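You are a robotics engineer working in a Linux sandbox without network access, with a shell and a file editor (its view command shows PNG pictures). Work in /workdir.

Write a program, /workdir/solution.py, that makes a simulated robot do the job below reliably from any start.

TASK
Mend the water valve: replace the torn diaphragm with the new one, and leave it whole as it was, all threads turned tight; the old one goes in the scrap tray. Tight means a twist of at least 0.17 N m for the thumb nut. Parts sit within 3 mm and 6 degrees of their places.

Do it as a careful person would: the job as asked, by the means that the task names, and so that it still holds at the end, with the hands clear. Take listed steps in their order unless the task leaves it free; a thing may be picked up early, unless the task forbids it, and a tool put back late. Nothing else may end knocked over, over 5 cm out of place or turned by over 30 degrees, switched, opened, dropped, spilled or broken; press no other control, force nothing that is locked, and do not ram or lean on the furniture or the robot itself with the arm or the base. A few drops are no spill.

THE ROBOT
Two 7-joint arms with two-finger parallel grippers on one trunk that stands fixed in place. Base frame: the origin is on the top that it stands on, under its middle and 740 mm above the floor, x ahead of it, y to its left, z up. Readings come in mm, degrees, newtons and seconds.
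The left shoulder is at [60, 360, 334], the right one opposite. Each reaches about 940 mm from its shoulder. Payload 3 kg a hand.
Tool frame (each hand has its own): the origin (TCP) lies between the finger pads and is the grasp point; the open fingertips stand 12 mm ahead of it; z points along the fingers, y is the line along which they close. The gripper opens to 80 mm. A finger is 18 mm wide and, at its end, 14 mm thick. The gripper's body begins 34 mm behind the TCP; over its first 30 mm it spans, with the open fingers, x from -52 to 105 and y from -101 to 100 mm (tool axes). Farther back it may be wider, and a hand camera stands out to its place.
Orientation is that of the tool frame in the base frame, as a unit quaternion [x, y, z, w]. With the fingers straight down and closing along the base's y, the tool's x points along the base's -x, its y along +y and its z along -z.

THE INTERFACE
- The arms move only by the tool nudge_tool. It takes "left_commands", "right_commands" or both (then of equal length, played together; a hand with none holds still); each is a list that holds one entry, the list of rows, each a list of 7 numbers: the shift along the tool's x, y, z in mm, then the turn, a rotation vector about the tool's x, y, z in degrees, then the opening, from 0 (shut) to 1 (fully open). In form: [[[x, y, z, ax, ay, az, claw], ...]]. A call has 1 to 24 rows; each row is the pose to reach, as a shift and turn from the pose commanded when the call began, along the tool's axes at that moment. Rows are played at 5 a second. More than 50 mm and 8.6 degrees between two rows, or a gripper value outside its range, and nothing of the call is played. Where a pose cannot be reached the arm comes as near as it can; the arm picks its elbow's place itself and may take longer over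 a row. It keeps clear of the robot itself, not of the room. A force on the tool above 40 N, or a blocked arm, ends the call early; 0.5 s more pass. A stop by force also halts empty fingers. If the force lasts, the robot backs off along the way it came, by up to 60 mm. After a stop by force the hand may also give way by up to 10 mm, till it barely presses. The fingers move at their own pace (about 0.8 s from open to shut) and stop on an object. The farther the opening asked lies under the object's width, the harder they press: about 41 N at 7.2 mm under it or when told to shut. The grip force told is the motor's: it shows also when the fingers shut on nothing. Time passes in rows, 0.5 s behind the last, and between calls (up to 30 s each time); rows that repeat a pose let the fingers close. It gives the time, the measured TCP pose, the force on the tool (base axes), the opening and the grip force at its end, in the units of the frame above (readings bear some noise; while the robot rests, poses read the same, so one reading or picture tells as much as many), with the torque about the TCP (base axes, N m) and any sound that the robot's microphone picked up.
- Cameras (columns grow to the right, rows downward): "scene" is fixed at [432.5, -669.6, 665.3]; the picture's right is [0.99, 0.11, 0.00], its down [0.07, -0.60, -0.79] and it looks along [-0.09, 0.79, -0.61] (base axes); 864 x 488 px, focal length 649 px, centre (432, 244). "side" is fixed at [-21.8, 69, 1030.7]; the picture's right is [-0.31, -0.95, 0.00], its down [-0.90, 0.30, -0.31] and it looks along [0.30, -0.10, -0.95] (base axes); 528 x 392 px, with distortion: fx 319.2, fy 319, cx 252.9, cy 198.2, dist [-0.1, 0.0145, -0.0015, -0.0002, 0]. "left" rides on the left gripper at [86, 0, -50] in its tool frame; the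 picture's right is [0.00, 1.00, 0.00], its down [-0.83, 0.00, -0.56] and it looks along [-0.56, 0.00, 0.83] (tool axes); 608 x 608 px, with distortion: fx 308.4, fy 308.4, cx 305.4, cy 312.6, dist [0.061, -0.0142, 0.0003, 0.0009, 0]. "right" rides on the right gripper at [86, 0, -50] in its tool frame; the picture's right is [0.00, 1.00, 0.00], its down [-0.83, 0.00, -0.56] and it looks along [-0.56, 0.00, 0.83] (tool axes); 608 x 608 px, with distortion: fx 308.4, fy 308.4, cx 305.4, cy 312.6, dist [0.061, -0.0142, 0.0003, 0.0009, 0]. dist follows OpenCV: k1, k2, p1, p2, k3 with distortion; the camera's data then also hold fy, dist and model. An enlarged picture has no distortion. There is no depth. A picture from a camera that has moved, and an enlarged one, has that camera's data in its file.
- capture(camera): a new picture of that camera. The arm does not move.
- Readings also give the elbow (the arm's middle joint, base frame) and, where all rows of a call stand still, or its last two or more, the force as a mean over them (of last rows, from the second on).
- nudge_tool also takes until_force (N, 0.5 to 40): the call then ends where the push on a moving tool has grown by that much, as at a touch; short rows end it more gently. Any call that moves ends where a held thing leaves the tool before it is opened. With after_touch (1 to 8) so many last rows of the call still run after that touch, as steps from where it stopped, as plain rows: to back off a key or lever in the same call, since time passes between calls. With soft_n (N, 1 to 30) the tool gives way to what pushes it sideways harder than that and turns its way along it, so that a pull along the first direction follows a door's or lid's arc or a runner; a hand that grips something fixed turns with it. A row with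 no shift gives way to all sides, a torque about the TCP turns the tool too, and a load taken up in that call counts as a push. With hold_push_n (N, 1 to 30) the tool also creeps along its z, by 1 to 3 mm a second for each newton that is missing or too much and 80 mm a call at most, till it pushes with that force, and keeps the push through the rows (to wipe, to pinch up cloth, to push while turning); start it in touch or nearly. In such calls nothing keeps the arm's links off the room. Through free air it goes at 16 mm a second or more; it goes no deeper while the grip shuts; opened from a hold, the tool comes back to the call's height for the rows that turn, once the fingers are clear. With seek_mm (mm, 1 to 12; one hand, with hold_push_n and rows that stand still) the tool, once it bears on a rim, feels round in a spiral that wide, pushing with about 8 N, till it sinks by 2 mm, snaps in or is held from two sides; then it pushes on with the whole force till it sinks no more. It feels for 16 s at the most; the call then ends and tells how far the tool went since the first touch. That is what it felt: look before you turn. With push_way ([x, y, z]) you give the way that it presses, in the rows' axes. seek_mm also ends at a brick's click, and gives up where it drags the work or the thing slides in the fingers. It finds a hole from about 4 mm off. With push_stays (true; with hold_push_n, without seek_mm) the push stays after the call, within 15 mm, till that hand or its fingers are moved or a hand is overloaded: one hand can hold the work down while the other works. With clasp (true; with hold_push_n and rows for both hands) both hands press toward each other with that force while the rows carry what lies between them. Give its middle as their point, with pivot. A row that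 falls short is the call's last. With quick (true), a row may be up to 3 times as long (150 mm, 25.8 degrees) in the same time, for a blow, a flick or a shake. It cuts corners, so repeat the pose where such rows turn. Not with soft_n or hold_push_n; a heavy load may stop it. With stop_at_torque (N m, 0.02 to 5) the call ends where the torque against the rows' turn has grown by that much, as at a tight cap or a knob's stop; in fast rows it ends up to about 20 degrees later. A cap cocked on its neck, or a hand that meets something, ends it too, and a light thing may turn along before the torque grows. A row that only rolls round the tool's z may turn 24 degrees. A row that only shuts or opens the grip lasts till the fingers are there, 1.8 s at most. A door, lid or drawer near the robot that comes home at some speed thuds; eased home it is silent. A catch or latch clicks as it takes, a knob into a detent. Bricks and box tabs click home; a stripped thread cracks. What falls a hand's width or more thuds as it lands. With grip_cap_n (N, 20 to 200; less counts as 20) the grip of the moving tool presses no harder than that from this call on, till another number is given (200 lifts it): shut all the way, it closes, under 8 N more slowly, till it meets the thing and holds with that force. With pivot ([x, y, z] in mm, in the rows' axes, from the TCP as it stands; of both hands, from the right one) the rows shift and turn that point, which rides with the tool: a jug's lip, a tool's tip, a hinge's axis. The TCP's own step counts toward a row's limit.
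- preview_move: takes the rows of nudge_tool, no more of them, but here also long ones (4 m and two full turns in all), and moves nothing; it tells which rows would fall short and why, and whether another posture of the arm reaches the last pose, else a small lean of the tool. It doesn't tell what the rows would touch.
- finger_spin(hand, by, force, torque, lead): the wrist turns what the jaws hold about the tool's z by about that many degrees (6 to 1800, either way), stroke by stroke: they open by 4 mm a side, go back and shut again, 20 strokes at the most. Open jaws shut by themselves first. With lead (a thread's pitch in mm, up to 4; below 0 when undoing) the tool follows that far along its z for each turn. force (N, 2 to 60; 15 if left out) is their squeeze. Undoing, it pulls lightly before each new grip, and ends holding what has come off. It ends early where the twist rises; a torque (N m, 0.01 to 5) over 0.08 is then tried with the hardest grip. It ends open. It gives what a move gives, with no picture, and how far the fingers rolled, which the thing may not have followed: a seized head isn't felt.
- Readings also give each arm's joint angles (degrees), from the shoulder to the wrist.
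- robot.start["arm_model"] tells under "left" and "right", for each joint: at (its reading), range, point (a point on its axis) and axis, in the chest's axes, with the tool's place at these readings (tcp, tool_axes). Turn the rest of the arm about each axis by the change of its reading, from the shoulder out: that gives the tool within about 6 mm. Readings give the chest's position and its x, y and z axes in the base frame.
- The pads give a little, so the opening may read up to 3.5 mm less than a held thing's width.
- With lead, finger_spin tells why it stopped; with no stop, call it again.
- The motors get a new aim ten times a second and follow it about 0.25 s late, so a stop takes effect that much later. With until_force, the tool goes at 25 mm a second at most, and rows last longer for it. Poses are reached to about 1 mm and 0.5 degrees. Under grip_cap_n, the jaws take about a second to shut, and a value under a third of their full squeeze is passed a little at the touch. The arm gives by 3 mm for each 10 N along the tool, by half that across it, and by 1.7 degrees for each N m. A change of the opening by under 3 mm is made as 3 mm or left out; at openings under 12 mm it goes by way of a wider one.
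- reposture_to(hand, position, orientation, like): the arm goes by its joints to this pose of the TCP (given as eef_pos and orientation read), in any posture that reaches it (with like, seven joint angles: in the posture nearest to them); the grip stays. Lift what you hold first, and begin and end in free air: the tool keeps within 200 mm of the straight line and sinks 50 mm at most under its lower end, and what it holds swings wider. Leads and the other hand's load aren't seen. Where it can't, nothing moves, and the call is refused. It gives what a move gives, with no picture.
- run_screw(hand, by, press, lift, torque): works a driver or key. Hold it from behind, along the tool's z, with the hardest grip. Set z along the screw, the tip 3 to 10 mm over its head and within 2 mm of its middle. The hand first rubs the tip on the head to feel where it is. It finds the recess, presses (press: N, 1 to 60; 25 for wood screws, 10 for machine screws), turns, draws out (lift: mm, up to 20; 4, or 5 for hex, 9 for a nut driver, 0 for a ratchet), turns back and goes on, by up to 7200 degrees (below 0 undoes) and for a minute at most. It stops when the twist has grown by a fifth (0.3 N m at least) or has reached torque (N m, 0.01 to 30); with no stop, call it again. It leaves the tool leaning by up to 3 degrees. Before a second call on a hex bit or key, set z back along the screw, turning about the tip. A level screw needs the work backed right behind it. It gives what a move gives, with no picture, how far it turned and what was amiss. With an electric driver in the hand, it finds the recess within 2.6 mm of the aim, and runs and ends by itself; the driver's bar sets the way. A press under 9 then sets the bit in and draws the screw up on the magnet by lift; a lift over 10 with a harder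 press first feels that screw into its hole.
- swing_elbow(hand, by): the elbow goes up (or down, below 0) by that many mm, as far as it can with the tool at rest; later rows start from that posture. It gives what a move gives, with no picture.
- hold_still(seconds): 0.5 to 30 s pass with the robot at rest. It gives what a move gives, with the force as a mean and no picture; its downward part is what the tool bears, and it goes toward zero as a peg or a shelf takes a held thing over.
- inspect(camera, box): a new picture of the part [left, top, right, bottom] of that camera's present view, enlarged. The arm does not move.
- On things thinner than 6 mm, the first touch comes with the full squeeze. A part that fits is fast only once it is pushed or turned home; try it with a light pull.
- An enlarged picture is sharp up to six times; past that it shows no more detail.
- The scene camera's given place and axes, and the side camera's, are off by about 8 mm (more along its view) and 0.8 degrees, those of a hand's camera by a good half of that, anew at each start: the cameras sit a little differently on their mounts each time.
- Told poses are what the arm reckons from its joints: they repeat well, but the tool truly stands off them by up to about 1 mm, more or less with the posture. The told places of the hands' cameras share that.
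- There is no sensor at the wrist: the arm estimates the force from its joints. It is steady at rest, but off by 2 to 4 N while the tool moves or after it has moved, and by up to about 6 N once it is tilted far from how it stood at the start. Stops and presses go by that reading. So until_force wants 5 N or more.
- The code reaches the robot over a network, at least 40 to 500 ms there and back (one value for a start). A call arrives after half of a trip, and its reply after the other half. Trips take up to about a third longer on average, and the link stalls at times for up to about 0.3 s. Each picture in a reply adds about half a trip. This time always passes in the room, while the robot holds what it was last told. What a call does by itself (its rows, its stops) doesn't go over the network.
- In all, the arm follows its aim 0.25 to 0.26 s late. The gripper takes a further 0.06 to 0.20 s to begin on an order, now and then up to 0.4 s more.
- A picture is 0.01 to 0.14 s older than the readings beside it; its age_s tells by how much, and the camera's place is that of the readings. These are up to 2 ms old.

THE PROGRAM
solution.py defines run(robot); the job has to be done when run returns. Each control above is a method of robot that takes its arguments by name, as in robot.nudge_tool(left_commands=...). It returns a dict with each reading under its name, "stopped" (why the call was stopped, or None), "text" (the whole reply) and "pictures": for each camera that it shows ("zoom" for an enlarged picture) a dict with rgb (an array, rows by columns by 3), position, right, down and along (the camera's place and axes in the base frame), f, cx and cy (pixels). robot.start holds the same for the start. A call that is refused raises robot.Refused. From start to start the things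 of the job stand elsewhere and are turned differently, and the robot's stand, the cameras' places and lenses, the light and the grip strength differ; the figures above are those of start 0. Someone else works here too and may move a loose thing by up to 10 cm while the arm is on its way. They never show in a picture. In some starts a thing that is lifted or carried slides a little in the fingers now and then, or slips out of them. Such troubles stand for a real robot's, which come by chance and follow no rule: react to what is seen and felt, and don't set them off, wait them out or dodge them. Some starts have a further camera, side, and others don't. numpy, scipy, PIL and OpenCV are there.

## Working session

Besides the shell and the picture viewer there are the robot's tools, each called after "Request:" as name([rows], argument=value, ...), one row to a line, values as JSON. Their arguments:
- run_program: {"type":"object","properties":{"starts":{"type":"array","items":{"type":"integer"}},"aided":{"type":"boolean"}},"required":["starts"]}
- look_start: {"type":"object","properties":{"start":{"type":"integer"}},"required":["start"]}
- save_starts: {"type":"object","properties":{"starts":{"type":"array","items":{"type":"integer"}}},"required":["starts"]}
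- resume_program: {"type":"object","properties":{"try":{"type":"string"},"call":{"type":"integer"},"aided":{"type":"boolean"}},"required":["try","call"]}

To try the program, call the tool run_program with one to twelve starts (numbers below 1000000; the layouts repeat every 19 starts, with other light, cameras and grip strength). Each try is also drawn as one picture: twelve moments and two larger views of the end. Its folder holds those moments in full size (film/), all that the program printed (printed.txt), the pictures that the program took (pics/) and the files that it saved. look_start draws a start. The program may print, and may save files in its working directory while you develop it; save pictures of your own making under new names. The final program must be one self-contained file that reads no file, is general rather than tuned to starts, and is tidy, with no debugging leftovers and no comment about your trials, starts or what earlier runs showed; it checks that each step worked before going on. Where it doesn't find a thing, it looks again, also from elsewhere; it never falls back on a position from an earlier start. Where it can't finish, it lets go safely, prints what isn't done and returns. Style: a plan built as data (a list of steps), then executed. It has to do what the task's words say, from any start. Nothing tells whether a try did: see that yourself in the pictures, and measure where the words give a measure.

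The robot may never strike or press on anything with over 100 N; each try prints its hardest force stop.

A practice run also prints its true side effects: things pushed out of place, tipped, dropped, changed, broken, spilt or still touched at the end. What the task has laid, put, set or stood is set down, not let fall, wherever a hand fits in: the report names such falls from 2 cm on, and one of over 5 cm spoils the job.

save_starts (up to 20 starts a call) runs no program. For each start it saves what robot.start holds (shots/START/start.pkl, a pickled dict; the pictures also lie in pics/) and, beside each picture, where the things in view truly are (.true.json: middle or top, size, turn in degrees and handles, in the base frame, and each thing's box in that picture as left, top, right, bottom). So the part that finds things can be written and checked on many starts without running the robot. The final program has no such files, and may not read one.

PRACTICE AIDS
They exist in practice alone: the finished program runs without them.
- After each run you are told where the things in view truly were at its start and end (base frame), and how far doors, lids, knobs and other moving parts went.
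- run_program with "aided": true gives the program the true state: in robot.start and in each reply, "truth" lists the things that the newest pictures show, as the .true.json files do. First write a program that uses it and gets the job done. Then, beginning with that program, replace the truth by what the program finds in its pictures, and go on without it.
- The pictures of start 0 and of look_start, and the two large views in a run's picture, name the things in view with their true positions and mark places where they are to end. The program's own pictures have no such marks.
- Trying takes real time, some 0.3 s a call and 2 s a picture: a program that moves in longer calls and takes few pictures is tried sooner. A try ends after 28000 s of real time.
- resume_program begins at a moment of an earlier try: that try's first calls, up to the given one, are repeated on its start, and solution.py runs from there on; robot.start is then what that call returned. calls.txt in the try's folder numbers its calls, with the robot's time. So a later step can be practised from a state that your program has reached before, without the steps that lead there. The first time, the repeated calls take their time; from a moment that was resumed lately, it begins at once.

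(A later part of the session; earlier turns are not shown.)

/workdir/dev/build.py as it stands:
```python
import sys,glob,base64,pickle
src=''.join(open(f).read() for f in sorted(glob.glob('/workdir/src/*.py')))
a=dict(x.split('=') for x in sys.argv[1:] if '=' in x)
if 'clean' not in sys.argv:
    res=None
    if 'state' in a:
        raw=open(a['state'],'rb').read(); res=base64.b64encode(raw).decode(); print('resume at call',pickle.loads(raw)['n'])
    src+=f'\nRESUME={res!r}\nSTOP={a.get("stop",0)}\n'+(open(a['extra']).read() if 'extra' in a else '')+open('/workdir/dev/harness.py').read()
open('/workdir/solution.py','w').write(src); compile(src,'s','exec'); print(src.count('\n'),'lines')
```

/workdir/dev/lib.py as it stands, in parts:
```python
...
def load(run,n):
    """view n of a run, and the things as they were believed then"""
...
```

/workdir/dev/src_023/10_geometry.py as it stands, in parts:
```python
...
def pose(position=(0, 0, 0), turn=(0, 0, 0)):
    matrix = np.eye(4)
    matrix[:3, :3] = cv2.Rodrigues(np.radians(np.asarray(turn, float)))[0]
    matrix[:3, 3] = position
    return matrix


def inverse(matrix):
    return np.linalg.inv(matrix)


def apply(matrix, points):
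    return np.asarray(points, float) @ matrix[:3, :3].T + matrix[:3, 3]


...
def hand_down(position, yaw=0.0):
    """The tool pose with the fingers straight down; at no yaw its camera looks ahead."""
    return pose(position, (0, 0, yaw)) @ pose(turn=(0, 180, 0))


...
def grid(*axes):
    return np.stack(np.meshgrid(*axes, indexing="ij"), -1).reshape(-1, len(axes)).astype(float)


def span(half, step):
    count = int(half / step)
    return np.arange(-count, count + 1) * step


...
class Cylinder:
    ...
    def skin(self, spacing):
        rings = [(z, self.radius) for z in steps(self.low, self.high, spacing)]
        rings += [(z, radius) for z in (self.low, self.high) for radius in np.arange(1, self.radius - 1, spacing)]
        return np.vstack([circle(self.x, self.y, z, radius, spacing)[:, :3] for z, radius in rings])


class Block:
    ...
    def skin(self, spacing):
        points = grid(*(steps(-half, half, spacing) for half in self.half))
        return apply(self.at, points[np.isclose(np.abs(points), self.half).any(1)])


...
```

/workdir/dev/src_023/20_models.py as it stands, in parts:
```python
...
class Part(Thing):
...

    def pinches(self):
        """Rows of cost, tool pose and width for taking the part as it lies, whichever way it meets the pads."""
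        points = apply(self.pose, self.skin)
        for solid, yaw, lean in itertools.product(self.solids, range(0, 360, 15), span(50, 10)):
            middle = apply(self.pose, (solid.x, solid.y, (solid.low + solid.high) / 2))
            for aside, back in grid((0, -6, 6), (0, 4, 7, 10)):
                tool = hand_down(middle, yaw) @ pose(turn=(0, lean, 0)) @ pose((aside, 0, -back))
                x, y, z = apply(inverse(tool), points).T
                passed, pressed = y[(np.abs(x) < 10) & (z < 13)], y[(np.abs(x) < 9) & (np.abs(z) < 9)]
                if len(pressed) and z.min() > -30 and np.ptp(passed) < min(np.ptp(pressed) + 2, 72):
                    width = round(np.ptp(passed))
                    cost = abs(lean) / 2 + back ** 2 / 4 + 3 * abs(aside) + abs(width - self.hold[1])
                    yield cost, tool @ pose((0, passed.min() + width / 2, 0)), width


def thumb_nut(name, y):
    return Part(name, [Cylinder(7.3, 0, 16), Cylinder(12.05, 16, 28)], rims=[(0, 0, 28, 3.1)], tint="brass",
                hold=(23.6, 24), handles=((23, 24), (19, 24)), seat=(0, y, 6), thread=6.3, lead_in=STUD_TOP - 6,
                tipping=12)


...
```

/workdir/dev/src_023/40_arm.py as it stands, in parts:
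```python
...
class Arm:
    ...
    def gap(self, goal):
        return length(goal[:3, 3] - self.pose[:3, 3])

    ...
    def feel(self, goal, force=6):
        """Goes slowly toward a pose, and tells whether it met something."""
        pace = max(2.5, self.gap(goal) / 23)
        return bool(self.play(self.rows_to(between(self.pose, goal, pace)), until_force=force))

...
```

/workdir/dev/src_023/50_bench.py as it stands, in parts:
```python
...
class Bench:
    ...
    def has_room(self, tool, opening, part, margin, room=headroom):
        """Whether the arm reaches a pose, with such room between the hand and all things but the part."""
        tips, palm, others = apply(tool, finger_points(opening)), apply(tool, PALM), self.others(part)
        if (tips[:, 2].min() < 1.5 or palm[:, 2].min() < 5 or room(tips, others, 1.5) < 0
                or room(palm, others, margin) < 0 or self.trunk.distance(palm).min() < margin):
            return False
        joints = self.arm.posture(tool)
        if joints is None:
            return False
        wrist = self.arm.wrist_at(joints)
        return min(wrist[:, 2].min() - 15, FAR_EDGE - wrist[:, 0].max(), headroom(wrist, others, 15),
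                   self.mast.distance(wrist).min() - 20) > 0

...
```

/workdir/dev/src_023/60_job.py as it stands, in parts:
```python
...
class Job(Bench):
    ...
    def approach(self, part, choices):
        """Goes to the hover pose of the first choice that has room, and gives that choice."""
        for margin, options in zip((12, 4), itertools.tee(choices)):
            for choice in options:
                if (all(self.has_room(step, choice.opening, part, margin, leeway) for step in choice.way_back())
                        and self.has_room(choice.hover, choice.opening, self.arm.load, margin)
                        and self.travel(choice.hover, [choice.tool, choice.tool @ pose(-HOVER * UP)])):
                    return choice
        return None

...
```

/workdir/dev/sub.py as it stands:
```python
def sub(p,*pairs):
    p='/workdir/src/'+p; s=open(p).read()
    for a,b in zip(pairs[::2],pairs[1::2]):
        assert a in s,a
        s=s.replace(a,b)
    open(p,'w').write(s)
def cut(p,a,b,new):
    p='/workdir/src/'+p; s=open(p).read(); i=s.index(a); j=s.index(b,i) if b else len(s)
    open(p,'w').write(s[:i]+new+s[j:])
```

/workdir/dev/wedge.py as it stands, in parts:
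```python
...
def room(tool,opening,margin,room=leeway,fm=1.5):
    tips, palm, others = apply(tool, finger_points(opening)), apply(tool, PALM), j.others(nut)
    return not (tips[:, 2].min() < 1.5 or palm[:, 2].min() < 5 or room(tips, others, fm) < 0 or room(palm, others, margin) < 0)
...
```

```bash
cd /workdir; cat > dev/e.py <<'EOF'
from sub import *
cut('20_models.py','''    def pinches(self):''','''

def thumb_nut''','''    def pinches(self):
        """Rows of cost, tool pose and width for taking the part as it lies, if need be with the pads' corners."""
        points = apply(self.pose, np.vstack([solid.skin(self.radius / 9) for solid in self.solids + self.fillers]))
        for solid, yaw, lean in itertools.product(self.solids, range(0, 360, 15), span(50, 10)):
            middle = apply(self.pose, (solid.x, solid.y, (solid.low + solid.high) / 2))
            tool = hand_down(middle, yaw) @ pose(turn=(0, lean, 0))
            x, y, z = apply(inverse(tool), points).T
            for aside, back in grid(span(16, 4), (0, 4, 7, 10, 13)):
                across, along = np.abs(x - aside), z + back
                passed, pressed = y[(across < 10) & (along < 13)], y[(across < 7) & (np.abs(along) < 9)]
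                if len(pressed) and along.min() > -30 and np.ptp(passed) < min(np.ptp(pressed) + 2, 72):
                    width = round(np.ptp(passed))
                    cost = abs(lean) / 2 + back ** 2 / 4 + 3 * abs(aside) + abs(width - self.hold[1])
                    yield cost, tool @ pose((aside, passed.min() + width / 2, -back)), width
''')
sub('50_bench.py','room(tips, others, 1.5) < 0','room(tips, others, min(1.5, margin - 1.5)) < 0')
sub('60_job.py','zip((12, 4), itertools.tee(choices))','zip((12, 4, 2), itertools.tee(choices, 3))')
EOF
cd dev && python e.py && cd .. ; dev/pv 023_start183 160 245 170
```

```text
 see#160 cover: [280.35 -48.86 80.37] [-0.94 0. -0.41] moved [ 0. -0.12 0.06] sup 0.90 view 0.93
 #162 l -> [349.8 -0.9 109.1] yaw 179.4 lean 0.7 w 0.0 q [54 10 -3 145 3 24 -132] row 6  the held thing left the tool;
set aside cover: the cover slipped out of the fingers
 #163 l -> [349.6 -0.8 108.9] yaw 179.4 lean 0.7 w 0.0 q [54 10 -3 145 2 24 -131]
 #164 l -> [349.6 -0.8 108.9] yaw 179.4 lean 0.7 w 10.8 q [54 10 -3 145 2 24 -131]
 #165 l -> [350 -0.1 149.8] yaw 179.4 lean 0.7 w 10.8 q [54 4 -3 145 1 30 -131]
 #168 l -> [350.4 -1.7 199.8] yaw 163.8 lean 0.4 w 10.8 q [53 -2 -2 143 0 39 -145]
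 #171 l -> [351.0 -0.6 198.9] yaw -96.1 lean 0.4 w 10.8 q [49 -2 2 143 0 39 -45]
 #174 l -> [350.1 -1.8 200.9] yaw 3.7 lean 0.3 w 10.8 q [45 -2 6 143 1 39 54]
 see#175 cover: [411.72 15.3 -0.01] [ 0.01 -0.01 -80.69] moved [61.32 16.46 -0.01] sup 0.28 view 1.00
 see#175 cover: [279.83 -48.6 46.86] [-0.99 0.52 -1.3 ] moved [-0.44 0.32 0.28] sup 0.28 view 0.96
SCAN cover|[169 172 175]|[350 -1.0 20.0]|130| -> [411. 12. 20.] tilt 144
 #178 l -> [411.5 12.5 139.5] yaw 10.2 lean 0.1 w 10.8 q [47 10 -2 139 0 32 55]
 #181 l -> [409.6 12.1 139.8] yaw -89.8 lean 0.0 w 10.8 q [34 10 10 139 -3 32 -43]
 #184 l -> [410.8 12.3 140.2] yaw 170.4 lean 0.3 w 10.8 q [22 10 22 139 -8 32 -139]
 see#185 cover: [405.85 11.46 -0.02] [ -0.02 -0.01 -51.78] moved [-4.78 -0.82 -0.02] sup 0.17 view 1.00
 see#185 cover: [274.1 -43.84 44.53] [ 4.51 -2.26 -0.44] moved [-6.16 5.07 -2.06] sup 0.55 view 0.12
SCAN cover|[179 182 185]|[411.0 12.0 20.0]|25| -> [411. 13. 21.] tilt 143
 #188 l -> [443.9 25.4 97.7] yaw -44.1 lean 1.0 w 10.8 q [42 18 -1 135 3 27 -5]
 #189 l -> [454.6 33.0 85.3] yaw -0.0 lean 0.2 w 10.8 q [51 20 -11 134 9 26 33]
 see#190 cover: [404.67 21.92 35.6 ] [ 92.72 109.66 -14.65] moved [-0.37 -0.16 0.34] sup 0.80 view 0.94
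 #191 l -> [454.7 32.9 85.5] yaw -0.1 lean 0.2 w 29.1 q [51 20 -11 134 9 26 33]
 #192 l -> [454.4 32.9 74.5] yaw -0.1 lean 0.4 w 29.1 q [51 22 -10 134 9 24 33]
 #193 l {'until_force': 10} -> [455.3 32.4 46.0] yaw -0.1 lean 0.2 w 29.1 q [50 26 -8 133 11 21 32]
 #194 l -> [454.3 32.0 45.0] yaw 0.3 lean 0.2 w 29.1 q [50 26 -8 133 11 21 32]
 #195 l -> [455.5 32.4 45.9] yaw -0.1 lean 0.2 w 29.1 q [50 26 -8 133 11 21 32]
 #196 l -> [453.9 32.8 44.9] yaw -0.1 lean 0.4 w 29.1 q [50 26 -9 134 10 21 32]
 #197 l -> [455.1 32.5 45.9] yaw -0.2 lean 0.2 w 29.1 q [50 26 -8 133 11 21 32]
 #198 l -> [455.2 32.5 45.5] yaw -0.1 lean 0.0 w 5.9 q [50 26 -8 133 11 21 32]
 #199 l -> [455.2 32.5 45.6] yaw -0.1 lean 0.1 w 28.8 q [50 26 -8 133 11 21 32]
 #200 l -> [454.8 32.8 85.3] yaw -0.2 lean 0.1 w 28.8 q [51 20 -10 134 8 26 34]
set aside cover: the fingers missed the cover
 #203 l -> [462.4 35.5 100.5] yaw -101.3 lean 14.5 w 28.8 q [44 17 -6 138 -32 19 -34]
 #204 l -> [441.0 31.6 83.0] yaw 179.8 lean 19.9 w 28.8 q [42 19 -5 139 -60 12 -84]
 see#205 cover: [408.63 21.97 29.34] [ 94.31 112.92 -12.71] moved [ 3.97 0.05 -6.26] sup 0.12 view 0.78
set aside cover: the cover is not where it was
 #208 l -> [411.0 13.7 200.0] yaw 170.4 lean 0.4 w 28.8 q [30 2 14 138 0 40 -145]
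 #211 l -> [410.7 12.8 199.3] yaw -89.8 lean 0.3 w 28.8 q [32 2 13 138 -1 40 -44]
 #214 l -> [410.4 12.4 200.2] yaw 10.2 lean 0.1 w 28.8 q [33 2 12 137 -1 40 56]
 see#215 cover: [416.87 -40.43 0.01] [ 0. 0. 73.71] moved [ 6.24 -52.97 0.01] sup 0.23 view 0.90
 see#215 cover: [279.84 -48.29 48.09] [-1.04 1.38 -0.29] moved [-0.42 0.62 1.5 ] sup 0.29 view 0.69
SCAN cover|[209 212 215]|[411.0 13.0 20.0]|130| -> [411. -24. 21.] tilt 148
 #218 l -> [404.4 12.7 100.5] yaw -75.2 lean 0.2 w 28.8 q [30 15 14 139 -8 26 -24]
 see#219 cover: [407.73 -33.29 36.76] [ -0.81 162.15 43.63] moved [ 0.04 -0.01 0.24] sup 0.86 view 0.93
 #220 l -> [404.5 12.7 100.6] yaw -75.0 lean 0.2 w 28.8 q [30 15 14 139 -8 26 -24]
 #221 l -> [405.0 13.7 89.6] yaw -75.0 lean 0.2 w 28.8 q [30 17 14 139 -10 24 -23]
 #222 l {'until_force': 10} -> [405.1 12.9 60.0] yaw -75.0 lean 0.1 w 28.8 q [32 22 12 138 -12 21 -21]
 #223 l -> [404.9 13.1 59.8] yaw -75.1 lean 0.4 w 28.8 q [32 22 11 138 -13 21 -20]
 #224 l -> [405.0 13.1 59.8] yaw -75.0 lean 0.4 w 23.2 q [32 22 11 138 -13 21 -20]
 #225 l {'until_force': 15} -> [405.1 13.6 99.8] yaw -75.1 lean 0.4 w 23.2 q [30 16 14 139 -10 26 -23]
 see#226 cover: [407.48 -32.47 76.41] [ -0.24 161.69 43.98] moved [-0.28 0.33 -0.35] sup 0.74 view 0.59
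 #228 l -> [423.8 208.5 120.2] yaw 52.6 lean 40.8 w 23.2 q [8 8 2 145 47 55 26]
 #229 l -> [498.6 303.5 154.8] yaw 179.3 lean 71.8 w 23.2 q [-8 11 -7 148 91 72 59]
 #230 l {'until_force': 6} -> [499.3 303.5 104.4] yaw 179.8 lean 72.1 w 23.2 q [-8 21 -6 144 93 73 52] row 24  the force on the tool changed
 #231 l -> [499.3 303.6 104.3] yaw 179.8 lean 72.1 w 34.1 q [-8 21 -6 144 93 73 52]
 #232 l -> [485.0 338.8 116.8] yaw 179.6 lean 72.0 w 34.1 q [-11 19 -9 146 88 75 54]
 see#233 cover: [483.03 290.95 57.92] [69.55 29.15 0.24] moved [-1.53 3.35 0.48] sup 0.10 view 0.97
 #236 l -> [491.0 270.9 200.5] yaw 43.4 lean 0.3 w 34.1 q [10 -6 2 148 1 38 55]
 #239 l -> [491.1 271.5 199.5] yaw -56.6 lean 0.4 w 34.1 q [15 -6 -3 147 0 39 -45]
 #242 l -> [491.5 271.2 199.4] yaw -156.9 lean 0.3 w 34.1 q [20 -6 -9 148 -1 38 -144]
 see#243 cover: [530.61 284.2 -0.17] [ 0.01 0. -32. ] moved [39.36 13.05 -0.17] sup 0.88 view 1.00
SCAN cover|[237 240 243]|[491.0 271.0 20.0]|130| -> [531. 284. 18.] tilt 0
== STEP 10 set aside push plate call 243 t 517.9 wall 766
```

```bash
cd /workdir; python - <<'EOF'
import pickle
s=pickle.load(open('runs/023_start179/state9.pkl','rb')); s['step']=8; pickle.dump(s,open('dev/s179.pkl','wb'))
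EOF
python dev/build.py state=dev/s179.pkl stop=9
```

```text
resume at call 160
1779 lines
```

Request:
resume_program(try="023_start179", call=160)

```text
start 179: the program ran to its end; ended at 750 s after 166 calls; force stops 0; side effects: none; picture: runs/024_start179/film.png
truly, at the start (base frame, mm): new diaphragm middle [327.0, 279.0, 8.0], turned -45.0 degrees; push plate middle [280.0, 99.0, 70.0], turned -90.0 degrees; valve cover middle [280.0, 99.0, 65.0], turned -90.0 degrees; thumb nut middle [280.0, 151.0, 67.0], turned -90.0 degrees; thumb nut middle [280.0, 47.0, 66.0], turned -90.0 degrees; cal scrap top [182.0, -178.0, 4.0], turned -115.0 degrees; leaflet middle [603.0, 23.0, 133.0], turned -96.0 degrees
truly, at the end (base frame, mm): new diaphragm middle [327.0, 279.0, 8.0], turned -45.0 degrees; push plate middle [280.0, 102.0, 70.0], turned -90.0 degrees; valve cover middle [280.0, 101.0, 65.0], turned -90.0 degrees; thumb nut middle [400.0, -278.0, 14.0], turned -72.0 degrees; thumb nut middle [279.0, -36.0, 14.0], turned -131.0 degrees; cal scrap top [182.0, -178.0, 4.0], turned -115.0 degrees; scrap tray middle [182.0, -178.0, 11.0], turned -115.0 degrees; leaflet middle [603.0, 23.0, 133.0], turned -96.0 degrees; water valve body middle [280.0, 101.0, 35.0], turned -90.0 degrees
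```

```bash
cd /workdir; dev/pv 024_start179 160 330 150 | grep -v "^ #[0-9]* repos" | sed -E 's/ q \[[^]]*\]//'
```

```text
 #162 l -> [280.2 0 345.0] yaw -103.5 lean 0.3 w 80.0
 #168 r -> [332.9 158.6 63.8] yaw 45.1 lean 30.1 w 11.0
 #169 r -> [331.6 159.6 63.8] yaw 45.2 lean 30.1 w 11.0
 see#170 second nut: [306.87 152.83 16.93] [81.59 12.75 15.05] moved [ 0.2 -0.05 0.03] sup 0.72 view 0.71
 #171 r -> [331.6 159.6 63.7] yaw 45.2 lean 30.1 w 39.0
 #172 r -> [329.7 156.0 55.5] yaw 44.5 lean 30.1 w 39.0
 #173 r {'until_force': 10} -> [318.0 146.1 29.7] yaw 44.9 lean 29.9 w 39.0
 #174 r -> [318.3 145.0 28.4] yaw 45.4 lean 29.9 w 39.0
 #175 r -> [318.0 145.9 29.4] yaw 44.9 lean 29.9 w 39.0
 #176 r -> [318.0 145.9 29.4] yaw 44.9 lean 29.9 w 39.0
 #177 r -> [319.5 145.1 29.2] yaw 45.1 lean 30.3 w 39.0
 #178 r -> [319.5 145.2 29.2] yaw 45.1 lean 30.3 w 31.5
 #179 r {'until_force': 15} -> [344.7 145.0 60.0] yaw 45.1 lean 30.3 w 31.5
 see#180 second nut: [332.38 151.94 47.69] [82.14 12.93 15.08] moved [ 0.3 -0.69 -0.04] sup 0.87 view 0.93
 #182 r -> [410.4 -212.8 74.8] yaw -1.7 lean 18.0 w 31.5
 #183 r {'until_force': 6} -> [412.4 -214.4 24.2] yaw -1.7 lean 18.0 w 27.5 row 23  the force on the tool change
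 #184 r -> [412.1 -213.4 24.3] yaw -1.7 lean 18.0 w 38.6
 #185 r -> [417.6 -202.8 62.9] yaw -1.7 lean 18.0 w 38.6
 see#186 second nut: [ 407.22 -209.1 2.81] [ 70.88 -27.95 6.22] moved [-6.15 -4.23 -5.28] sup 0.15 view 1.00
 #188 r -> [278.5 0.2 344.0] yaw 103.6 lean 0.4 w 38.6
 #194 l -> [406.1 -217.6 200.0] yaw -4.1 lean 0.4 w 80.0
 #197 l -> [407.0 -216.8 200.4] yaw -103.8 lean 0.2 w 80.0
 #200 l -> [407.1 -217.2 199.9] yaw 156.0 lean 0.4 w 80.0
 see#201 second nut: [ 402.46 -222.66 0.02] [0. 0. 0.] moved [-4.55 -5.63 0.02] sup 0.19 view 1.00
 see#201 second nut: [279.95 153.17 57.83] [-1.02 -0.02 -0.29] moved [0. 0. 0.] sup 0.00 view 0.00
SCAN second nut|[195 198 201]|[407.0 -217.0 20.0]|130| -> [ 399. -216. 11.] tilt 76
set aside second nut: the second nut does not stand upright yet
 #204 l -> [402.8 -245.8 53.6] yaw -85.0 lean 27.0 w 80.0
 see#205 second nut: [ 398.14 -202.74 7.67] [75.71 4.51 4.19] moved [ 0.06 -0.17 0.53] sup 0.87 view 1.00
 #206 l -> [402.9 -245.8 53.8] yaw -85.0 lean 27.0 w 34.7
 #207 l -> [402.5 -241.1 46.4] yaw -85.0 lean 27.0 w 34.7
 #208 l {'until_force': 10} -> [400.2 -228.3 18.0] yaw -84.7 lean 26.5 w 34.7
 #209 l -> [401.1 -227.1 18.5] yaw -85.0 lean 27.0 w 34.7
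 #210 l -> [401.1 -227.2 18.7] yaw -85.0 lean 27.0 w 34.7
 #211 l -> [400.8 -228.6 18.7] yaw -84.8 lean 27.1 w 34.7
 #212 l -> [400.6 -227.4 18.6] yaw -84.8 lean 27.1 w 34.7
 #213 l -> [400.5 -227.4 18.4] yaw -85.2 lean 27.0 w 22.6
 #214 l {'until_force': 15} -> [400.5 -227.2 58.3] yaw -85.2 lean 27.0 w 22.1
 see#215 second nut: [ 398.03 -205.12 43.43] [82.01 5.93 4.87] moved [-0.12 -2.58 -4.15] sup 0.35 view 0.87
 see#215 second nut: [ 398.28 -206.02 43.64] [89.84 4.79 3.46] moved [ 0.14 -3.48 -3.93] sup 0.83 view 0.81
 #217 l -> [390.3 -225.2 79.2] yaw -119.3 lean 36.1 w 22.1
 #218 l {'until_force': 6} -> [390 -225.0 28.9] yaw -120.1 lean 36.0 w 22.1 row 22  the force on the tool changed
 #219 l -> [390 -225.0 28.9] yaw -120.1 lean 36.0 w 33.1
 #220 l -> [401.4 -205.5 61.5] yaw -120.1 lean 36.0 w 33.1
 see#221 second nut: [ 394.28 -230.61 -0.07] [ 27.08 -8.18 -29.98] moved [ 6.14 -2.74 -3.35] sup 0.10 view 1.00
 #223 l -> [293.5 -21.1 324.6] yaw -106.8 lean 0.4 w 33.1
 #224 l -> [280.2 0.1 345.3] yaw -103.5 lean 0.3 w 33.1
 #227 l -> [385.0 -233.1 198.5] yaw -6.3 lean 0.4 w 33.1
 #230 l -> [384.8 -233.4 200.2] yaw -106.4 lean 0.4 w 33.1
 #233 l -> [385.5 -233.0 200.5] yaw 153.8 lean 0.2 w 33.1
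 see#234 second nut: [ 389.79 -251.73 0. ] [-0. -0. 0.] moved [ 4.8 -18.36 0. ] sup 0.18 view 1.00
 see#234 second nut: [279.95 153.17 57.83] [-1.02 -0.02 -0.29] moved [0. 0. 0.] sup 0.00 view 0.00
SCAN second nut|[228 231 234]|[385.0 -233.0 20.0]|130| -> [ 397. -249. 11.] tilt 75
set aside second nut: the second nut does not stand upright yet
 #237 l -> [365.1 -278.1 43.9] yaw -135.5 lean 46.9 w 33.1
 see#238 second nut: [ 406.87 -240.24 7.59] [ 70.26 -31.19 -38.81] moved [ 0.03 -0.23 0.46] sup 0.92 view 1.00
 #239 l -> [365.2 -278.1 44.0] yaw -135.6 lean 46.8 w 36.2
 #240 l -> [370.9 -272.8 38.2] yaw -136.1 lean 47.1 w 36.2
 #241 l {'until_force': 10} -> [387.6 -257.8 17.3] yaw -135.6 lean 46.9 w 36.2
 #242 l -> [387.6 -259.4 17.7] yaw -135.5 lean 46.9 w 36.2
 #243 l -> [387.4 -258.0 17.7] yaw -135.5 lean 46.9 w 36.2
 #244 l -> [387.2 -258.2 17.5] yaw -135.8 lean 47.5 w 36.2
 #245 l -> [387.5 -257.9 17.6] yaw -135.7 lean 46.9 w 36.2
 #246 l -> [387.9 -259.2 17.7] yaw -135.7 lean 46.9 w 22.6
 #247 l {'until_force': 15} -> [388.3 -258.5 57.3] yaw -135.7 lean 46.9 w 22.6
 see#248 second nut: [ 408.06 -240.13 47.09] [ 70.04 -31.22 -38.93] moved [ 0.8 -0.6 -0.1] sup 0.92 view 0.88
 #250 l -> [378.1 -223.6 46.6] yaw -162.0 lean 33.6 w 0.0 row 7  the held thing left the tool;
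set aside second nut: the second nut slipped out of the fingers
 #251 l -> [378.1 -223.6 46.6] yaw -162.0 lean 33.6 w 0.0
 #252 l -> [378.1 -223.5 46.5] yaw -162.0 lean 33.6 w 11.0
 #253 l -> [370 -244.4 80.0] yaw -162.0 lean 33.6 w 11.0
 #256 l -> [384.9 -214.4 199.8] yaw 154.6 lean 0.3 w 11.0
 #259 l -> [384.7 -215.3 199.9] yaw -105.9 lean 0.5 w 11.0
 #262 l -> [385.1 -214.8 199.7] yaw -5.3 lean 0.3 w 11.0
 see#263 second nut: [ 266.14 -299.6 0. ] [0. 0. 0.] moved [-118.66 -84.72 0. ] sup 0.17 view 0.78
 see#263 second nut: [279.95 153.17 57.83] [-1.02 -0.02 -0.29] moved [0. 0. 0.] sup 0.00 view 0.00
SCAN second nut|[257 260 263]|[385.0 -215.0 20.0]|130| -> [ 263. -298. 13.] tilt 90
 #266 l -> [263.8 -297.0 140.1] yaw -17.8 lean 0.3 w 11.0
 #269 l -> [262.8 -297.5 140.3] yaw -117.9 lean 0.4 w 11.0
 #272 l -> [263.7 -297.5 140.2] yaw 141.9 lean 0.2 w 11.0
 see#273 second nut: [ 266.14 -301.97 -0.1 ] [-0. -0.01 -0. ] moved [ 2.68 -4.42 -0.1 ] sup 0.13 view 1.00
 see#273 second nut: [279.95 153.17 57.83] [-1.02 -0.02 -0.29] moved [0. 0. 0.] sup 0.00 view 0.00
SCAN second nut|[267 270 273]|[263.0 -298.0 13.0]|25| -> [ 263. -298. 12.] tilt 90
   [2x the arm would meet the other arm; another posture of the arm reaches t]
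 #277 l -> [279.1 0 344.3] yaw -103.2 lean 0.1 w 11.0
   [16x the arm would meet the other arm; another posture of the arm reaches t]
 #296 l -> [290.1 -291.1 126.2] yaw 146.0 lean 11.1 w 11.0
 #297 l -> [275.2 -312.9 53.0] yaw 127.3 lean 13.7 w 11.0
 see#298 second nut: [ 254.92 -287.49 11.71] [87.12 29.63 29.2 ] moved [ 0.11 -0.3 0.09] sup 0.78 view 1.00
 #299 l -> [275.5 -312.9 53.3] yaw 127.3 lean 13.7 w 35.0
 #300 l -> [273.9 -311.9 44.8] yaw 127.3 lean 13.2 w 35.0
 #301 l {'until_force': 10} -> [269.1 -307.0 15.2] yaw 127.3 lean 13.2 w 35.0
 #302 l -> [270 -305.7 15.2] yaw 126.8 lean 13.2 w 35.0
 #303 l -> [269.1 -307.2 14.8] yaw 127.3 lean 13.2 w 35.0
 #304 l -> [269.9 -305.8 15.9] yaw 127.3 lean 13.2 w 35.0
 #305 l -> [269.3 -307.0 15.0] yaw 127.4 lean 13.7 w 35.0
 #306 l -> [269.3 -307.1 15.0] yaw 127.4 lean 13.8 w 22.6
 #307 l {'until_force': 15} -> [269.1 -306.8 55.3] yaw 127.4 lean 13.7 w 22.6
 see#308 second nut: [ 254.67 -286.85 52.17] [87.17 28.37 28.13] moved [-0.06 0.34 0.2 ] sup 0.64 view 0.94
 see#308 second nut: [ 254.65 -286.67 51.96] [86.84 28.1 28.05] moved [-0.08 0.52 -0.01] sup 0.65 view 0.95
 #310 l -> [405.4 -276.8 75.8] yaw -178.0 lean 56.9 w 22.6
 #311 l {'until_force': 6} -> [405.2 -277.0 26.5] yaw -178.0 lean 56.9 w 22.6 row 22  the force on the tool changed
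 #312 l -> [405.1 -276.3 26.7] yaw -178.0 lean 56.9 w 33.6
 #313 l -> [371.5 -275.9 48.5] yaw -177.5 lean 57.0 w 33.6
 see#314 second nut: [ 396.27 -277.06 -4.11] [ 9.99 9.74 89.06] moved [-3.83 -0.24 -6.14] sup 0.30 view 1.00
   [1x the arm would meet the other arm; another posture of the arm reaches t]
 #318 l -> [405.0 -250.1 126.4] yaw -63.5 lean 24.4 w 33.6
 #319 l -> [405.3 -277.1 199.9] yaw -6.7 lean 0.1 w 33.6
 #322 l -> [404.7 -276.7 200.2] yaw -106.6 lean 0.4 w 33.6
 #325 l -> [404.5 -277.1 200.4] yaw 153.4 lean 0.2 w 33.6
 see#326 second nut: [ 399.61 -277.06 -0.28] [0.01 0. 0. ] moved [-5.17 -0.17 -0.28] sup 0.87 view 1.00
SCAN second nut|[320 323 326]|[405.0 -277.0 20.0]|130| -> [ 400. -277. 14.] tilt 0
The valve is mended.
END call 326 t 749.1 wall 354
```

```bash
cd /workdir; python dev/build.py; rm -rf runs/019_*/pics runs/020_*/pics; df -h /workdir | tail -1
```

```text
1779 lines
/dev/vda        252G  2.9G   79G   4% /
```

Request:
run_program(starts=[189,190,191,192,193,194,195,196,197,198,199,200])

```text
start 189: the program ran to its end; ended at 1097 s after 697 calls; force stops 0; side effects: none; picture: runs/025_start189/film.png
truly, at the start (base frame, mm): new diaphragm middle [241.0, 277.0, 8.0], turned 133.0 degrees; push plate middle [280.0, -1.0, 70.0], turned -90.0 degrees; valve cover middle [280.0, -1.0, 65.0], turned -90.0 degrees; thumb nut middle [280.0, 51.0, 67.0], turned -90.0 degrees; thumb nut middle [280.0, -53.0, 66.0], turned -90.0 degrees; cal scrap top [235.0, -288.0, 4.0], turned -84.0 degrees; leaflet middle [483.0, -76.0, 133.0], turned -99.0 degrees; water valve body middle [280.0, 0.0, 35.0], turned -90.0 degrees; scrap tray middle [235.0, -288.0, 11.0], turned -84.0 degrees
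truly, at the end (base frame, mm): new diaphragm middle [279.0, -1.0, 50.0], turned 132.0 degrees; push plate middle [280.0, -2.0, 70.0], turned -90.0 degrees; valve cover middle [279.0, -2.0, 65.0], turned -90.0 degrees; thumb nut middle [280.0, 50.0, 67.0], turned -111.0 degrees; thumb nut middle [280.0, -54.0, 66.0], turned 80.0 degrees; torn diaphragm middle [236.0, -283.0, 12.0], turned -83.0 degrees; cal scrap top [235.0, -288.0, 4.0], turned -84.0 degrees

start 190: the program ran to its end; ended at 1080 s after 558 calls; force stops 0; side effects: none; picture: runs/025_start190/film.png
truly, at the start (base frame, mm): new diaphragm middle [151.0, 239.0, 8.0], turned 88.0 degrees; push plate middle [230.0, 49.0, 70.0], turned -90.0 degrees; valve cover middle [230.0, 49.0, 65.0], turned -90.0 degrees; thumb nut middle [230.0, 101.0, 67.0], turned -90.0 degrees; thumb nut middle [230.0, -3.0, 66.0], turned -90.0 degrees; cal scrap top [247.0, -142.0, 4.0], turned -85.0 degrees; leaflet middle [501.0, 68.0, 133.0], turned -79.0 degrees; scrap tray middle [247.0, -142.0, 11.0], turned -85.0 degrees; water valve body middle [230.0, 50.0, 35.0], turned -90.0 degrees
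truly, at the end (base frame, mm): new diaphragm middle [230.0, 49.0, 50.0], turned 133.0 degrees; push plate middle [230.0, 49.0, 70.0], turned -91.0 degrees; valve cover middle [231.0, 49.0, 65.0], turned -90.0 degrees; thumb nut middle [230.0, 101.0, 67.0], turned 169.0 degrees; thumb nut middle [230.0, -3.0, 66.0], turned -117.0 degrees; torn diaphragm middle [247.0, -142.0, 12.0], turned -85.0 degrees; cal scrap top [247.0, -142.0, 4.0], turned -85.0 degrees

start 191: the program ran to its end; ended at 1236 s after 568 calls; force stops 0; side effects: none; picture: runs/025_start191/film.png
truly, at the start (base frame, mm): new diaphragm middle [113.0, 212.0, 8.0], turned -49.0 degrees; push plate middle [280.0, 99.0, 70.0], turned -90.0 degrees; valve cover middle [280.0, 99.0, 65.0], turned -90.0 degrees; thumb nut middle [280.0, 151.0, 67.0], turned -90.0 degrees; thumb nut middle [280.0, 47.0, 66.0], turned -90.0 degrees; cal scrap top [220.0, -168.0, 4.0], turned -115.0 degrees; leaflet middle [589.0, 101.0, 133.0], turned -73.0 degrees; water valve body middle [280.0, 100.0, 35.0], turned -90.0 degrees; scrap tray middle [220.0, -168.0, 11.0], turned -115.0 degrees
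truly, at the end (base frame, mm): new diaphragm middle [280.0, 98.0, 50.0], turned 25.0 degrees; push plate middle [280.0, 98.0, 70.0], turned -90.0 degrees; valve cover middle [280.0, 99.0, 65.0], turned -90.0 degrees; thumb nut middle [280.0, 151.0, 67.0], turned -127.0 degrees; thumb nut middle [280.0, 47.0, 66.0], turned 175.0 degrees; torn diaphragm middle [220.0, -168.0, 12.0], turned -86.0 degrees; cal scrap top [220.0, -168.0, 4.0], turned -115.0 degrees

start 192: the program ran to its end; ended at 997 s after 548 calls; force stops 0; side effects: none; picture: runs/025_start192/film.png
truly, at the start (base frame, mm): new diaphragm middle [233.0, 245.0, 8.0], turned -116.0 degrees; valve cover middle [280.0, 49.0, 65.0], turned -90.0 degrees; thumb nut middle [280.0, 101.0, 67.0], turned -90.0 degrees; thumb nut middle [280.0, -3.0, 66.0], turned -90.0 degrees; cal scrap top [239.0, -185.0, 4.0], turned -77.0 degrees; leaflet middle [592.0, -71.0, 133.0], turned -81.0 degrees; water valve body middle [280.0, 50.0, 35.0], turned -90.0 degrees
truly, at the end (base frame, mm): new diaphragm middle [281.0, 49.0, 50.0], turned -117.0 degrees; push plate middle [280.0, 48.0, 70.0], turned -91.0 degrees; valve cover middle [280.0, 49.0, 65.0], turned -90.0 degrees; thumb nut middle [280.0, 101.0, 67.0], turned -110.0 degrees; thumb nut middle [280.0, -3.0, 66.0], turned -93.0 degrees; torn diaphragm middle [240.0, -186.0, 12.0], turned -92.0 degrees; cal scrap top [239.0, -185.0, 4.0], turned -77.0 degrees

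start 193: the program ran to its end; ended at 1047 s after 571 calls; force stops 0; side effects: none; picture: runs/025_start193/film.png
truly, at the start (base frame, mm): new diaphragm middle [245.0, 291.0, 8.0], turned -10.0 degrees; push plate middle [280.0, 99.0, 70.0], turned -90.0 degrees; valve cover middle [280.0, 99.0, 65.0], turned -90.0 degrees; thumb nut middle [280.0, 151.0, 67.0], turned -90.0 degrees; thumb nut middle [280.0, 47.0, 66.0], turned -90.0 degrees; cal scrap top [195.0, -171.0, 4.0], turned -128.0 degrees; leaflet middle [553.0, 19.0, 133.0], turned -75.0 degrees
truly, at the end (base frame, mm): new diaphragm middle [279.0, 99.0, 50.0], turned -10.0 degrees; push plate middle [280.0, 99.0, 70.0], turned -90.0 degrees; valve cover middle [280.0, 99.0, 65.0], turned -90.0 degrees; thumb nut middle [279.0, 151.0, 67.0], turned 15.0 degrees; thumb nut middle [280.0, 47.0, 66.0], turned -105.0 degrees; torn diaphragm middle [196.0, -171.0, 12.0], turned -82.0 degrees; cal scrap top [195.0, -172.0, 4.0], turned -128.0 degrees

start 194: the program ran to its end; ended at 998 s after 508 calls; force stops 0; side effects: none; picture: runs/025_start194/film.png
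truly, at the start (base frame, mm): new diaphragm middle [289.0, 294.0, 8.0], turned -56.0 degrees; valve cover middle [280.0, 99.0, 65.0], turned -90.0 degrees; thumb nut middle [280.0, 151.0, 67.0], turned -90.0 degrees; thumb nut middle [280.0, 47.0, 66.0], turned -90.0 degrees; cal scrap top [168.0, -157.0, 4.0], turned -89.0 degrees; leaflet middle [507.0, 222.0, 133.0], turned -93.0 degrees; water valve body middle [280.0, 100.0, 35.0], turned -90.0 degrees
truly, at the end (base frame, mm): new diaphragm middle [281.0, 99.0, 50.0], turned -56.0 degrees; push plate middle [281.0, 98.0, 70.0], turned -90.0 degrees; valve cover middle [281.0, 99.0, 65.0], turned -90.0 degrees; thumb nut middle [280.0, 150.0, 67.0], turned -106.0 degrees; thumb nut middle [280.0, 46.0, 66.0], turned 12.0 degrees; torn diaphragm middle [170.0, -157.0, 12.0], turned -88.0 degrees; cal scrap top [169.0, -157.0, 4.0], turned -89.0 degrees

start 195: the program ran to its end; ended at 992 s after 542 calls; force stops 0; side effects: none; picture: runs/025_start195/film.png
truly, at the start (base frame, mm): new diaphragm middle [135.0, 194.0, 8.0], turned -103.0 degrees; push plate middle [230.0, 49.0, 70.0], turned -90.0 degrees; valve cover middle [230.0, 49.0, 65.0], turned -90.0 degrees; thumb nut middle [230.0, 101.0, 67.0], turned -90.0 degrees; thumb nut middle [230.0, -3.0, 66.0], turned -90.0 degrees; cal scrap top [321.0, -196.0, 4.0], turned -117.0 degrees; leaflet middle [406.0, 162.0, 133.0], turned -89.0 degrees; scrap tray middle [321.0, -196.0, 11.0], turned -117.0 degrees; water valve body middle [230.0, 50.0, 35.0], turned -90.0 degrees
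truly, at the end (base frame, mm): new diaphragm middle [231.0, 49.0, 50.0], turned -58.0 degrees; push plate middle [230.0, 48.0, 70.0], turned -91.0 degrees; valve cover middle [230.0, 49.0, 65.0], turned -90.0 degrees; thumb nut middle [230.0, 101.0, 67.0], turned -123.0 degrees; thumb nut middle [230.0, -3.0, 66.0], turned -79.0 degrees; torn diaphragm middle [323.0, -197.0, 12.0], turned -88.0 degrees; cal scrap top [322.0, -196.0, 4.0], turned -117.0 degrees

start 196: the program ran to its end; ended at 958 s after 495 calls; force stops 0; side effects: none; picture: runs/025_start196/film.png
truly, at the start (base frame, mm): new diaphragm middle [377.0, 75.0, 8.0], turned 13.0 degrees; push plate middle [280.0, -101.0, 70.0], turned -90.0 degrees; valve cover middle [280.0, -101.0, 65.0], turned -90.0 degrees; thumb nut middle [280.0, -49.0, 67.0], turned -90.0 degrees; thumb nut middle [280.0, -153.0, 66.0], turned -90.0 degrees; cal scrap top [347.0, -333.0, 4.0], turned -87.0 degrees; leaflet middle [627.0, -137.0, 133.0], turned -92.0 degrees; scrap tray middle [347.0, -333.0, 11.0], turned -87.0 degrees; water valve body middle [280.0, -100.0, 35.0], turned -90.0 degrees
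truly, at the end (base frame, mm): new diaphragm middle [280.0, -99.0, 50.0], turned -168.0 degrees; push plate middle [280.0, -98.0, 70.0], turned -90.0 degrees; valve cover middle [280.0, -98.0, 65.0], turned -90.0 degrees; thumb nut middle [280.0, -47.0, 66.0], turned 80.0 degrees; thumb nut middle [280.0, -151.0, 67.0], turned 84.0 degrees; torn diaphragm middle [349.0, -333.0, 12.0], turned -85.0 degrees; cal scrap top [347.0, -333.0, 4.0], turned -87.0 degrees

start 197: the program ran to its end; ended at 1154 s after 520 calls; force stops 0; side effects: none; picture: runs/025_start197/film.png
truly, at the start (base frame, mm): new diaphragm middle [375.0, 160.0, 8.0], turned -87.0 degrees; push plate middle [280.0, -51.0, 70.0], turned -90.0 degrees; valve cover middle [280.0, -51.0, 65.0], turned -90.0 degrees; thumb nut middle [280.0, 1.0, 67.0], turned -90.0 degrees; thumb nut middle [280.0, -103.0, 66.0], turned -90.0 degrees; cal scrap top [250.0, -309.0, 4.0], turned -91.0 degrees; leaflet middle [563.0, -42.0, 133.0], turned -100.0 degrees; scrap tray middle [250.0, -309.0, 11.0], turned -91.0 degrees; water valve body middle [280.0, -50.0, 35.0], turned -90.0 degrees
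truly, at the end (base frame, mm): new diaphragm middle [281.0, -52.0, 50.0], turned -88.0 degrees; push plate middle [281.0, -52.0, 70.0], turned -90.0 degrees; valve cover middle [281.0, -52.0, 65.0], turned -90.0 degrees; thumb nut middle [280.0, 0.0, 67.0], turned 170.0 degrees; thumb nut middle [280.0, -104.0, 66.0], turned 99.0 degrees; torn diaphragm middle [251.0, -310.0, 12.0], turned -90.0 degrees; cal scrap top [250.0, -310.0, 4.0], turned -91.0 degrees

start 198: the program ran to its end; ended at 1058 s after 575 calls; force stops 0; side effects: none; picture: runs/025_start198/film.png
truly, at the start (base frame, mm): new diaphragm middle [327.0, 279.0, 8.0], turned -45.0 degrees; push plate middle [280.0, 99.0, 70.0], turned -90.0 degrees; valve cover middle [280.0, 99.0, 65.0], turned -90.0 degrees; thumb nut middle [280.0, 151.0, 67.0], turned -90.0 degrees; thumb nut middle [280.0, 47.0, 66.0], turned -90.0 degrees; cal scrap top [182.0, -178.0, 4.0], turned -115.0 degrees; leaflet middle [603.0, 23.0, 133.0], turned -96.0 degrees
truly, at the end (base frame, mm): new diaphragm middle [280.0, 99.0, 50.0], turned -45.0 degrees; push plate middle [280.0, 98.0, 70.0], turned -89.0 degrees; valve cover middle [280.0, 98.0, 65.0], turned -90.0 degrees; thumb nut middle [280.0, 151.0, 67.0], turned -128.0 degrees; thumb nut middle [280.0, 47.0, 66.0], turned -106.0 degrees; torn diaphragm middle [183.0, -177.0, 12.0], turned -86.0 degrees; cal scrap top [182.0, -179.0, 4.0], turned -115.0 degrees

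start 199: the program ran to its end; ended at 1071 s after 533 calls; force stops 1, the hardest at 40 N; side effects: none; picture: runs/025_start199/film.png
truly, at the start (base frame, mm): new diaphragm middle [114.0, 102.0, 8.0], turned 137.0 degrees; push plate middle [280.0, -1.0, 70.0], turned -90.0 degrees; valve cover middle [280.0, -1.0, 65.0], turned -90.0 degrees; thumb nut middle [280.0, 51.0, 67.0], turned -90.0 degrees; thumb nut middle [280.0, -53.0, 66.0], turned -90.0 degrees; cal scrap top [180.0, -189.0, 4.0], turned -112.0 degrees; leaflet middle [541.0, 8.0, 133.0], turned -77.0 degrees; water valve body middle [280.0, 0.0, 35.0], turned -90.0 degrees; scrap tray middle [180.0, -189.0, 11.0], turned -112.0 degrees
truly, at the end (base frame, mm): new diaphragm middle [280.0, -1.0, 50.0], turned -44.0 degrees; push plate middle [280.0, -3.0, 69.0], turned -91.0 degrees; valve cover middle [280.0, -2.0, 65.0], turned -90.0 degrees; thumb nut middle [280.0, 51.0, 67.0], turned -116.0 degrees; thumb nut middle [280.0, -53.0, 66.0], turned 73.0 degrees; torn diaphragm middle [180.0, -189.0, 12.0], turned -83.0 degrees; cal scrap top [180.0, -189.0, 4.0], turned -112.0 degrees

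start 200: the program ran to its end; ended at 1029 s after 551 calls; force stops 0; side effects: none; picture: runs/025_start200/film.png
truly, at the start (base frame, mm): new diaphragm middle [70.0, 139.0, 8.0], turned 53.0 degrees; push plate middle [280.0, -1.0, 70.0], turned -90.0 degrees; valve cover middle [280.0, -1.0, 65.0], turned -90.0 degrees; thumb nut middle [280.0, 51.0, 67.0], turned -90.0 degrees; thumb nut middle [280.0, -53.0, 66.0], turned -90.0 degrees; cal scrap top [243.0, -272.0, 4.0], turned -105.0 degrees; leaflet middle [543.0, 30.0, 133.0], turned -107.0 degrees; water valve body middle [280.0, 0.0, 35.0], turned -90.0 degrees
truly, at the end (base frame, mm): new diaphragm middle [280.0, 0.0, 50.0], turned -9.0 degrees; push plate middle [280.0, -2.0, 70.0], turned -90.0 degrees; valve cover middle [280.0, -2.0, 65.0], turned -90.0 degrees; thumb nut middle [280.0, 51.0, 67.0], turned -111.0 degrees; thumb nut middle [280.0, -53.0, 66.0], turned 75.0 degrees; torn diaphragm middle [244.0, -272.0, 12.0], turned -91.0 degrees; cal scrap top [243.0, -273.0, 4.0], turned -105.0 degrees
```

```bash
cd /workdir; dev/ev 025 '*' 200 | grep -v "^END\|is mended"; n=$(grep -n "hardest at 40" runs/025_start199/printed.txt | head -1 | cut -d: -f1); sed -n "$((n-8)),$((n+8))p" runs/025_start199/printed.txt | sed -E 's/ (left|right) joints allow[^]]*\]//' | cut -c1-290
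```

```text
--- 025_start189
fit cover: the cover slipped out of the fingers
SCAN cover|[403, 406, 409]|[305, 47, 20]|130| -> [337 91 28] tilt 10 merit 0.88 truth None (35s)
--- 025_start190
--- 025_start191
fit first nut: the first nut is not where it was
SCAN first nut|[326, 329, 332]|[279, -35, 20]|130| -> [218 -29 11] tilt 75 merit 0.80 truth None (37s)
--- 025_start192
--- 025_start193
fit second nut: the second nut is not where it was
SCAN second nut|[402, 405, 408]|[328, 228, 20]|130| -> [362 286 11] tilt 76 merit 0.83 truth None (23s)
SCAN second nut|[437, 440, 443]|[400, -257, 20]|130| -> [ 400 -251 14] tilt 0 merit 0.94 truth None (22s)
--- 025_start194
--- 025_start195
--- 025_start196
fit first nut: the first nut is not where it was
SCAN first nut|[305, 308, 311]|[376, -156, 20]|130| -> [ 356 -209 14] tilt 0 merit 0.92 truth None (12s)
--- 025_start197
--- 025_start198
set aside cover: the cover slipped out of the fingers
SCAN cover|[163, 166, 169]|[400, 60, 20]|130| -> [405 56 18] tilt 0 merit 0.86 truth None (13s)
fit cover: the cover is not where it was
SCAN cover|[320, 323, 326]|[401, 59, 20]|130| -> [450 127 18] tilt 0 merit 0.87 truth None (15s)
--- 025_start199
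--- 025_start200
fit new diaphragm: the new diaphragm is not where it was
SCAN new diaphragm|[236, 239, 242]|[72, 141, 20]|130| -> [ -4 109 8] tilt 0 merit 0.91 truth None (13s)
   #267 t553.5 nudge r n1 [0.2, -0.2, 8.7, -0.6, -0.2, 0.0, 0.0]  -> [280.9, 2.0, 80.7] yaw 179.8 lean 0.9 w 20.8 g 44.3 F [0.0, 0.7, 0.1] Tz 0.2 q [29, 13, 26, 150, -17, 20, -109] 
   #268 t554.4 nudge r n1 [0.4, 0.1, 0.4, -0.1, 0.0, 0.0, 0.0]  -> [281.4, 1.6, 80.3] yaw 179.8 lean 1.3 w 20.8 g 43.9 F [0.3, 0.8, -0.3] Tz 0.09 q [29, 13, 26, 150, -17, 21, -109] 
  see#269 valve body*: [280.61   1.2   46.19] [-0.92 -0.12  0.02] moved [-0.09  0.05 -0.35] sup 0.82 view 0.76 merit 0.82 (0.3s)
  see#270 push plate: [280.92   1.08  61.4 ] [-1.23  0.07 -0.1 ] moved [ 0.06 -0.12 -0.17] sup 0.94 view 0.71 merit 0.94 (0.2s)
   #271 t556.8 nudge r n1 [-0.3, -0.4, 0.2, 0.3, 0.2, -0.0, 0.0]  -> [281.8, 2.3, 80.1] yaw 179.8 lean 0.9 w 20.8 g 43.7 F [-0.2, 0.7, 0.0] Tz 0.1 q [29, 13, 26, 150, -17, 20, -109] 
   #272 t557.8 nudge r n1 [-0.7, 0.3, 0.0, -0.0, -0.0, -0.0, 0.0]  -> [280.3, 1.8, 79.8] yaw 179.8 lean 0.9 w 20.8 g 44.4 F [0.2, 1.0, 0.1] Tz 0.1 q [29, 13, 26, 150, -17, 20, -109] 
   #273 t558.7 nudge r n1 [0.8, -0.2, -0.3, -0.0, -0.0, -0.0, 0.0]  -> [282.1, 2.3, 79.8] yaw 179.8 lean 0.9 w 20.8 g 43.6 F [0.6, 1.0, 0.4] Tz 0.18 q [29, 13, 26, 150, -17, 20, -109] 
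   #274 t559.6 nudge r n1 [-1.0, 0.3, -0.3, -0.0, -0.0, -0.0, 0.0]  -> [281.2, 1.4, 80.9] yaw 179.8 lean 0.9 w 20.8 g 43.8 F [0.5, 1.2, 0.2] Tz 0.06 q [29, 13, 26, 150, -17, 20, -109] 
   #275 t562.1 nudge r n8 [0.1, 0.0, 18.0, 0.0, -0.0, 0.0, 0.0] {'until_force': 6} -> [280.3, 2.0, 64.5] yaw 179.8 lean 0.9 w 20.8 g 44.3 F [-0.1, 0.6, 1.6] Tz 0.09 q [31, 16, 24, 150, -21, 18, -106] stopped in row 8 (right hand): the force on the tool passed  stops so far: 1, the hardest 
   #276 t563.2 nudge r n1 [0.0, 0.0, 0.0, 0.0, 0.0, 0.0, 0.4] {'grip_cap_n': 200} -> [280.3, 2.1, 64.5] yaw 179.8 lean 0.9 w 32.0 g 0.0 F [-0.2, 0.8, 0.7] Tz 0.25 q [31, 16, 24, 150, -21, 18, -106]  stops so far: 1, the hardest at 40 N
   #277 t564.5 nudge r n3 [0.0, 0.0, -40.0, 0.0, -0.0, 0.0, 0.4]  -> [280.3, 2.5, 104.7] yaw 179.8 lean 0.8 w 32.0 g 0.1 F [0.8, 1.4, -0.4] Tz 0.07 q [26, 8, 31, 151, -11, 23, -114]  stops so far: 1, the hardest at 40 N
  see#278 valve body*: [280.53   0.94  46.64] [-0.39 -0.16 -0.01] moved [-0.07 -0.26  0.46] sup 0.61 view 1.00 merit 0.61 (0.3s)
  see#279 push plate: [279.78  -0.46  46.03] [-0.4   0.08 -0.12] moved [-0.05 -1.8  -0.02] sup 0.81 view 1.00 merit 0.81 (0.4s)
== STEP 14 fit cover call 279 t 564.5 wall 746
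   #281 t569.7 nudge r n14 [-1.7, 5.4, -240.2, 0.8, -0.2, 76.2, 0.4]  -> [279.8, 0.4, 345.0] yaw 103.5 lean 0.3 w 32.0 g 0.1 F [0.6, -0.8, -1.4] Tz 0.04 q [28, -25, 28, 140, 13, 64, -56]  stops so far: 1, the hardest at 40 N
   #282 t572.4 repos r n1 [0] {'hand': 'right'} -> [451.1, -409.0, 345.4] yaw 37.8 lean 0.1 w 32.0 g 0.2 F [0.0, 0.1, 0.2] Tz 0.11 q [-6, -28, -1, 144, 0, 63, -44]  stops so far: 1, the hardest at 40 N
   #283 t576.1 repos r n1 [0] {'hand': 'right'} -> [120.2, -730.2, 344.7] yaw -35.7 lean 0.2 w 32.0 g 0.1 F [1.4, 0.4, -0.2] Tz 0.04 q [-81, -31, 0, 147, 0, 64, -45]  stops so far: 1, the hardest at 40 N
```

```bash
cd /workdir; cat > dev/e.py <<'EOF'
from sub import *
sub('40_arm.py','pace = max(2.5, self.gap(goal) / 23)','pace = max(1.5, self.gap(goal) / 23)')
EOF
cd dev && python e.py && cd .. && python dev/build.py; cat runs/02[235]_*/printed.txt | grep -oiE "(sound|crack|thud|click)[^#]{0,60}" | sed -E 's/[0-9.]+/N/g' | sort | uniq -c | sort -rn | head
```

```text
1779 lines
```

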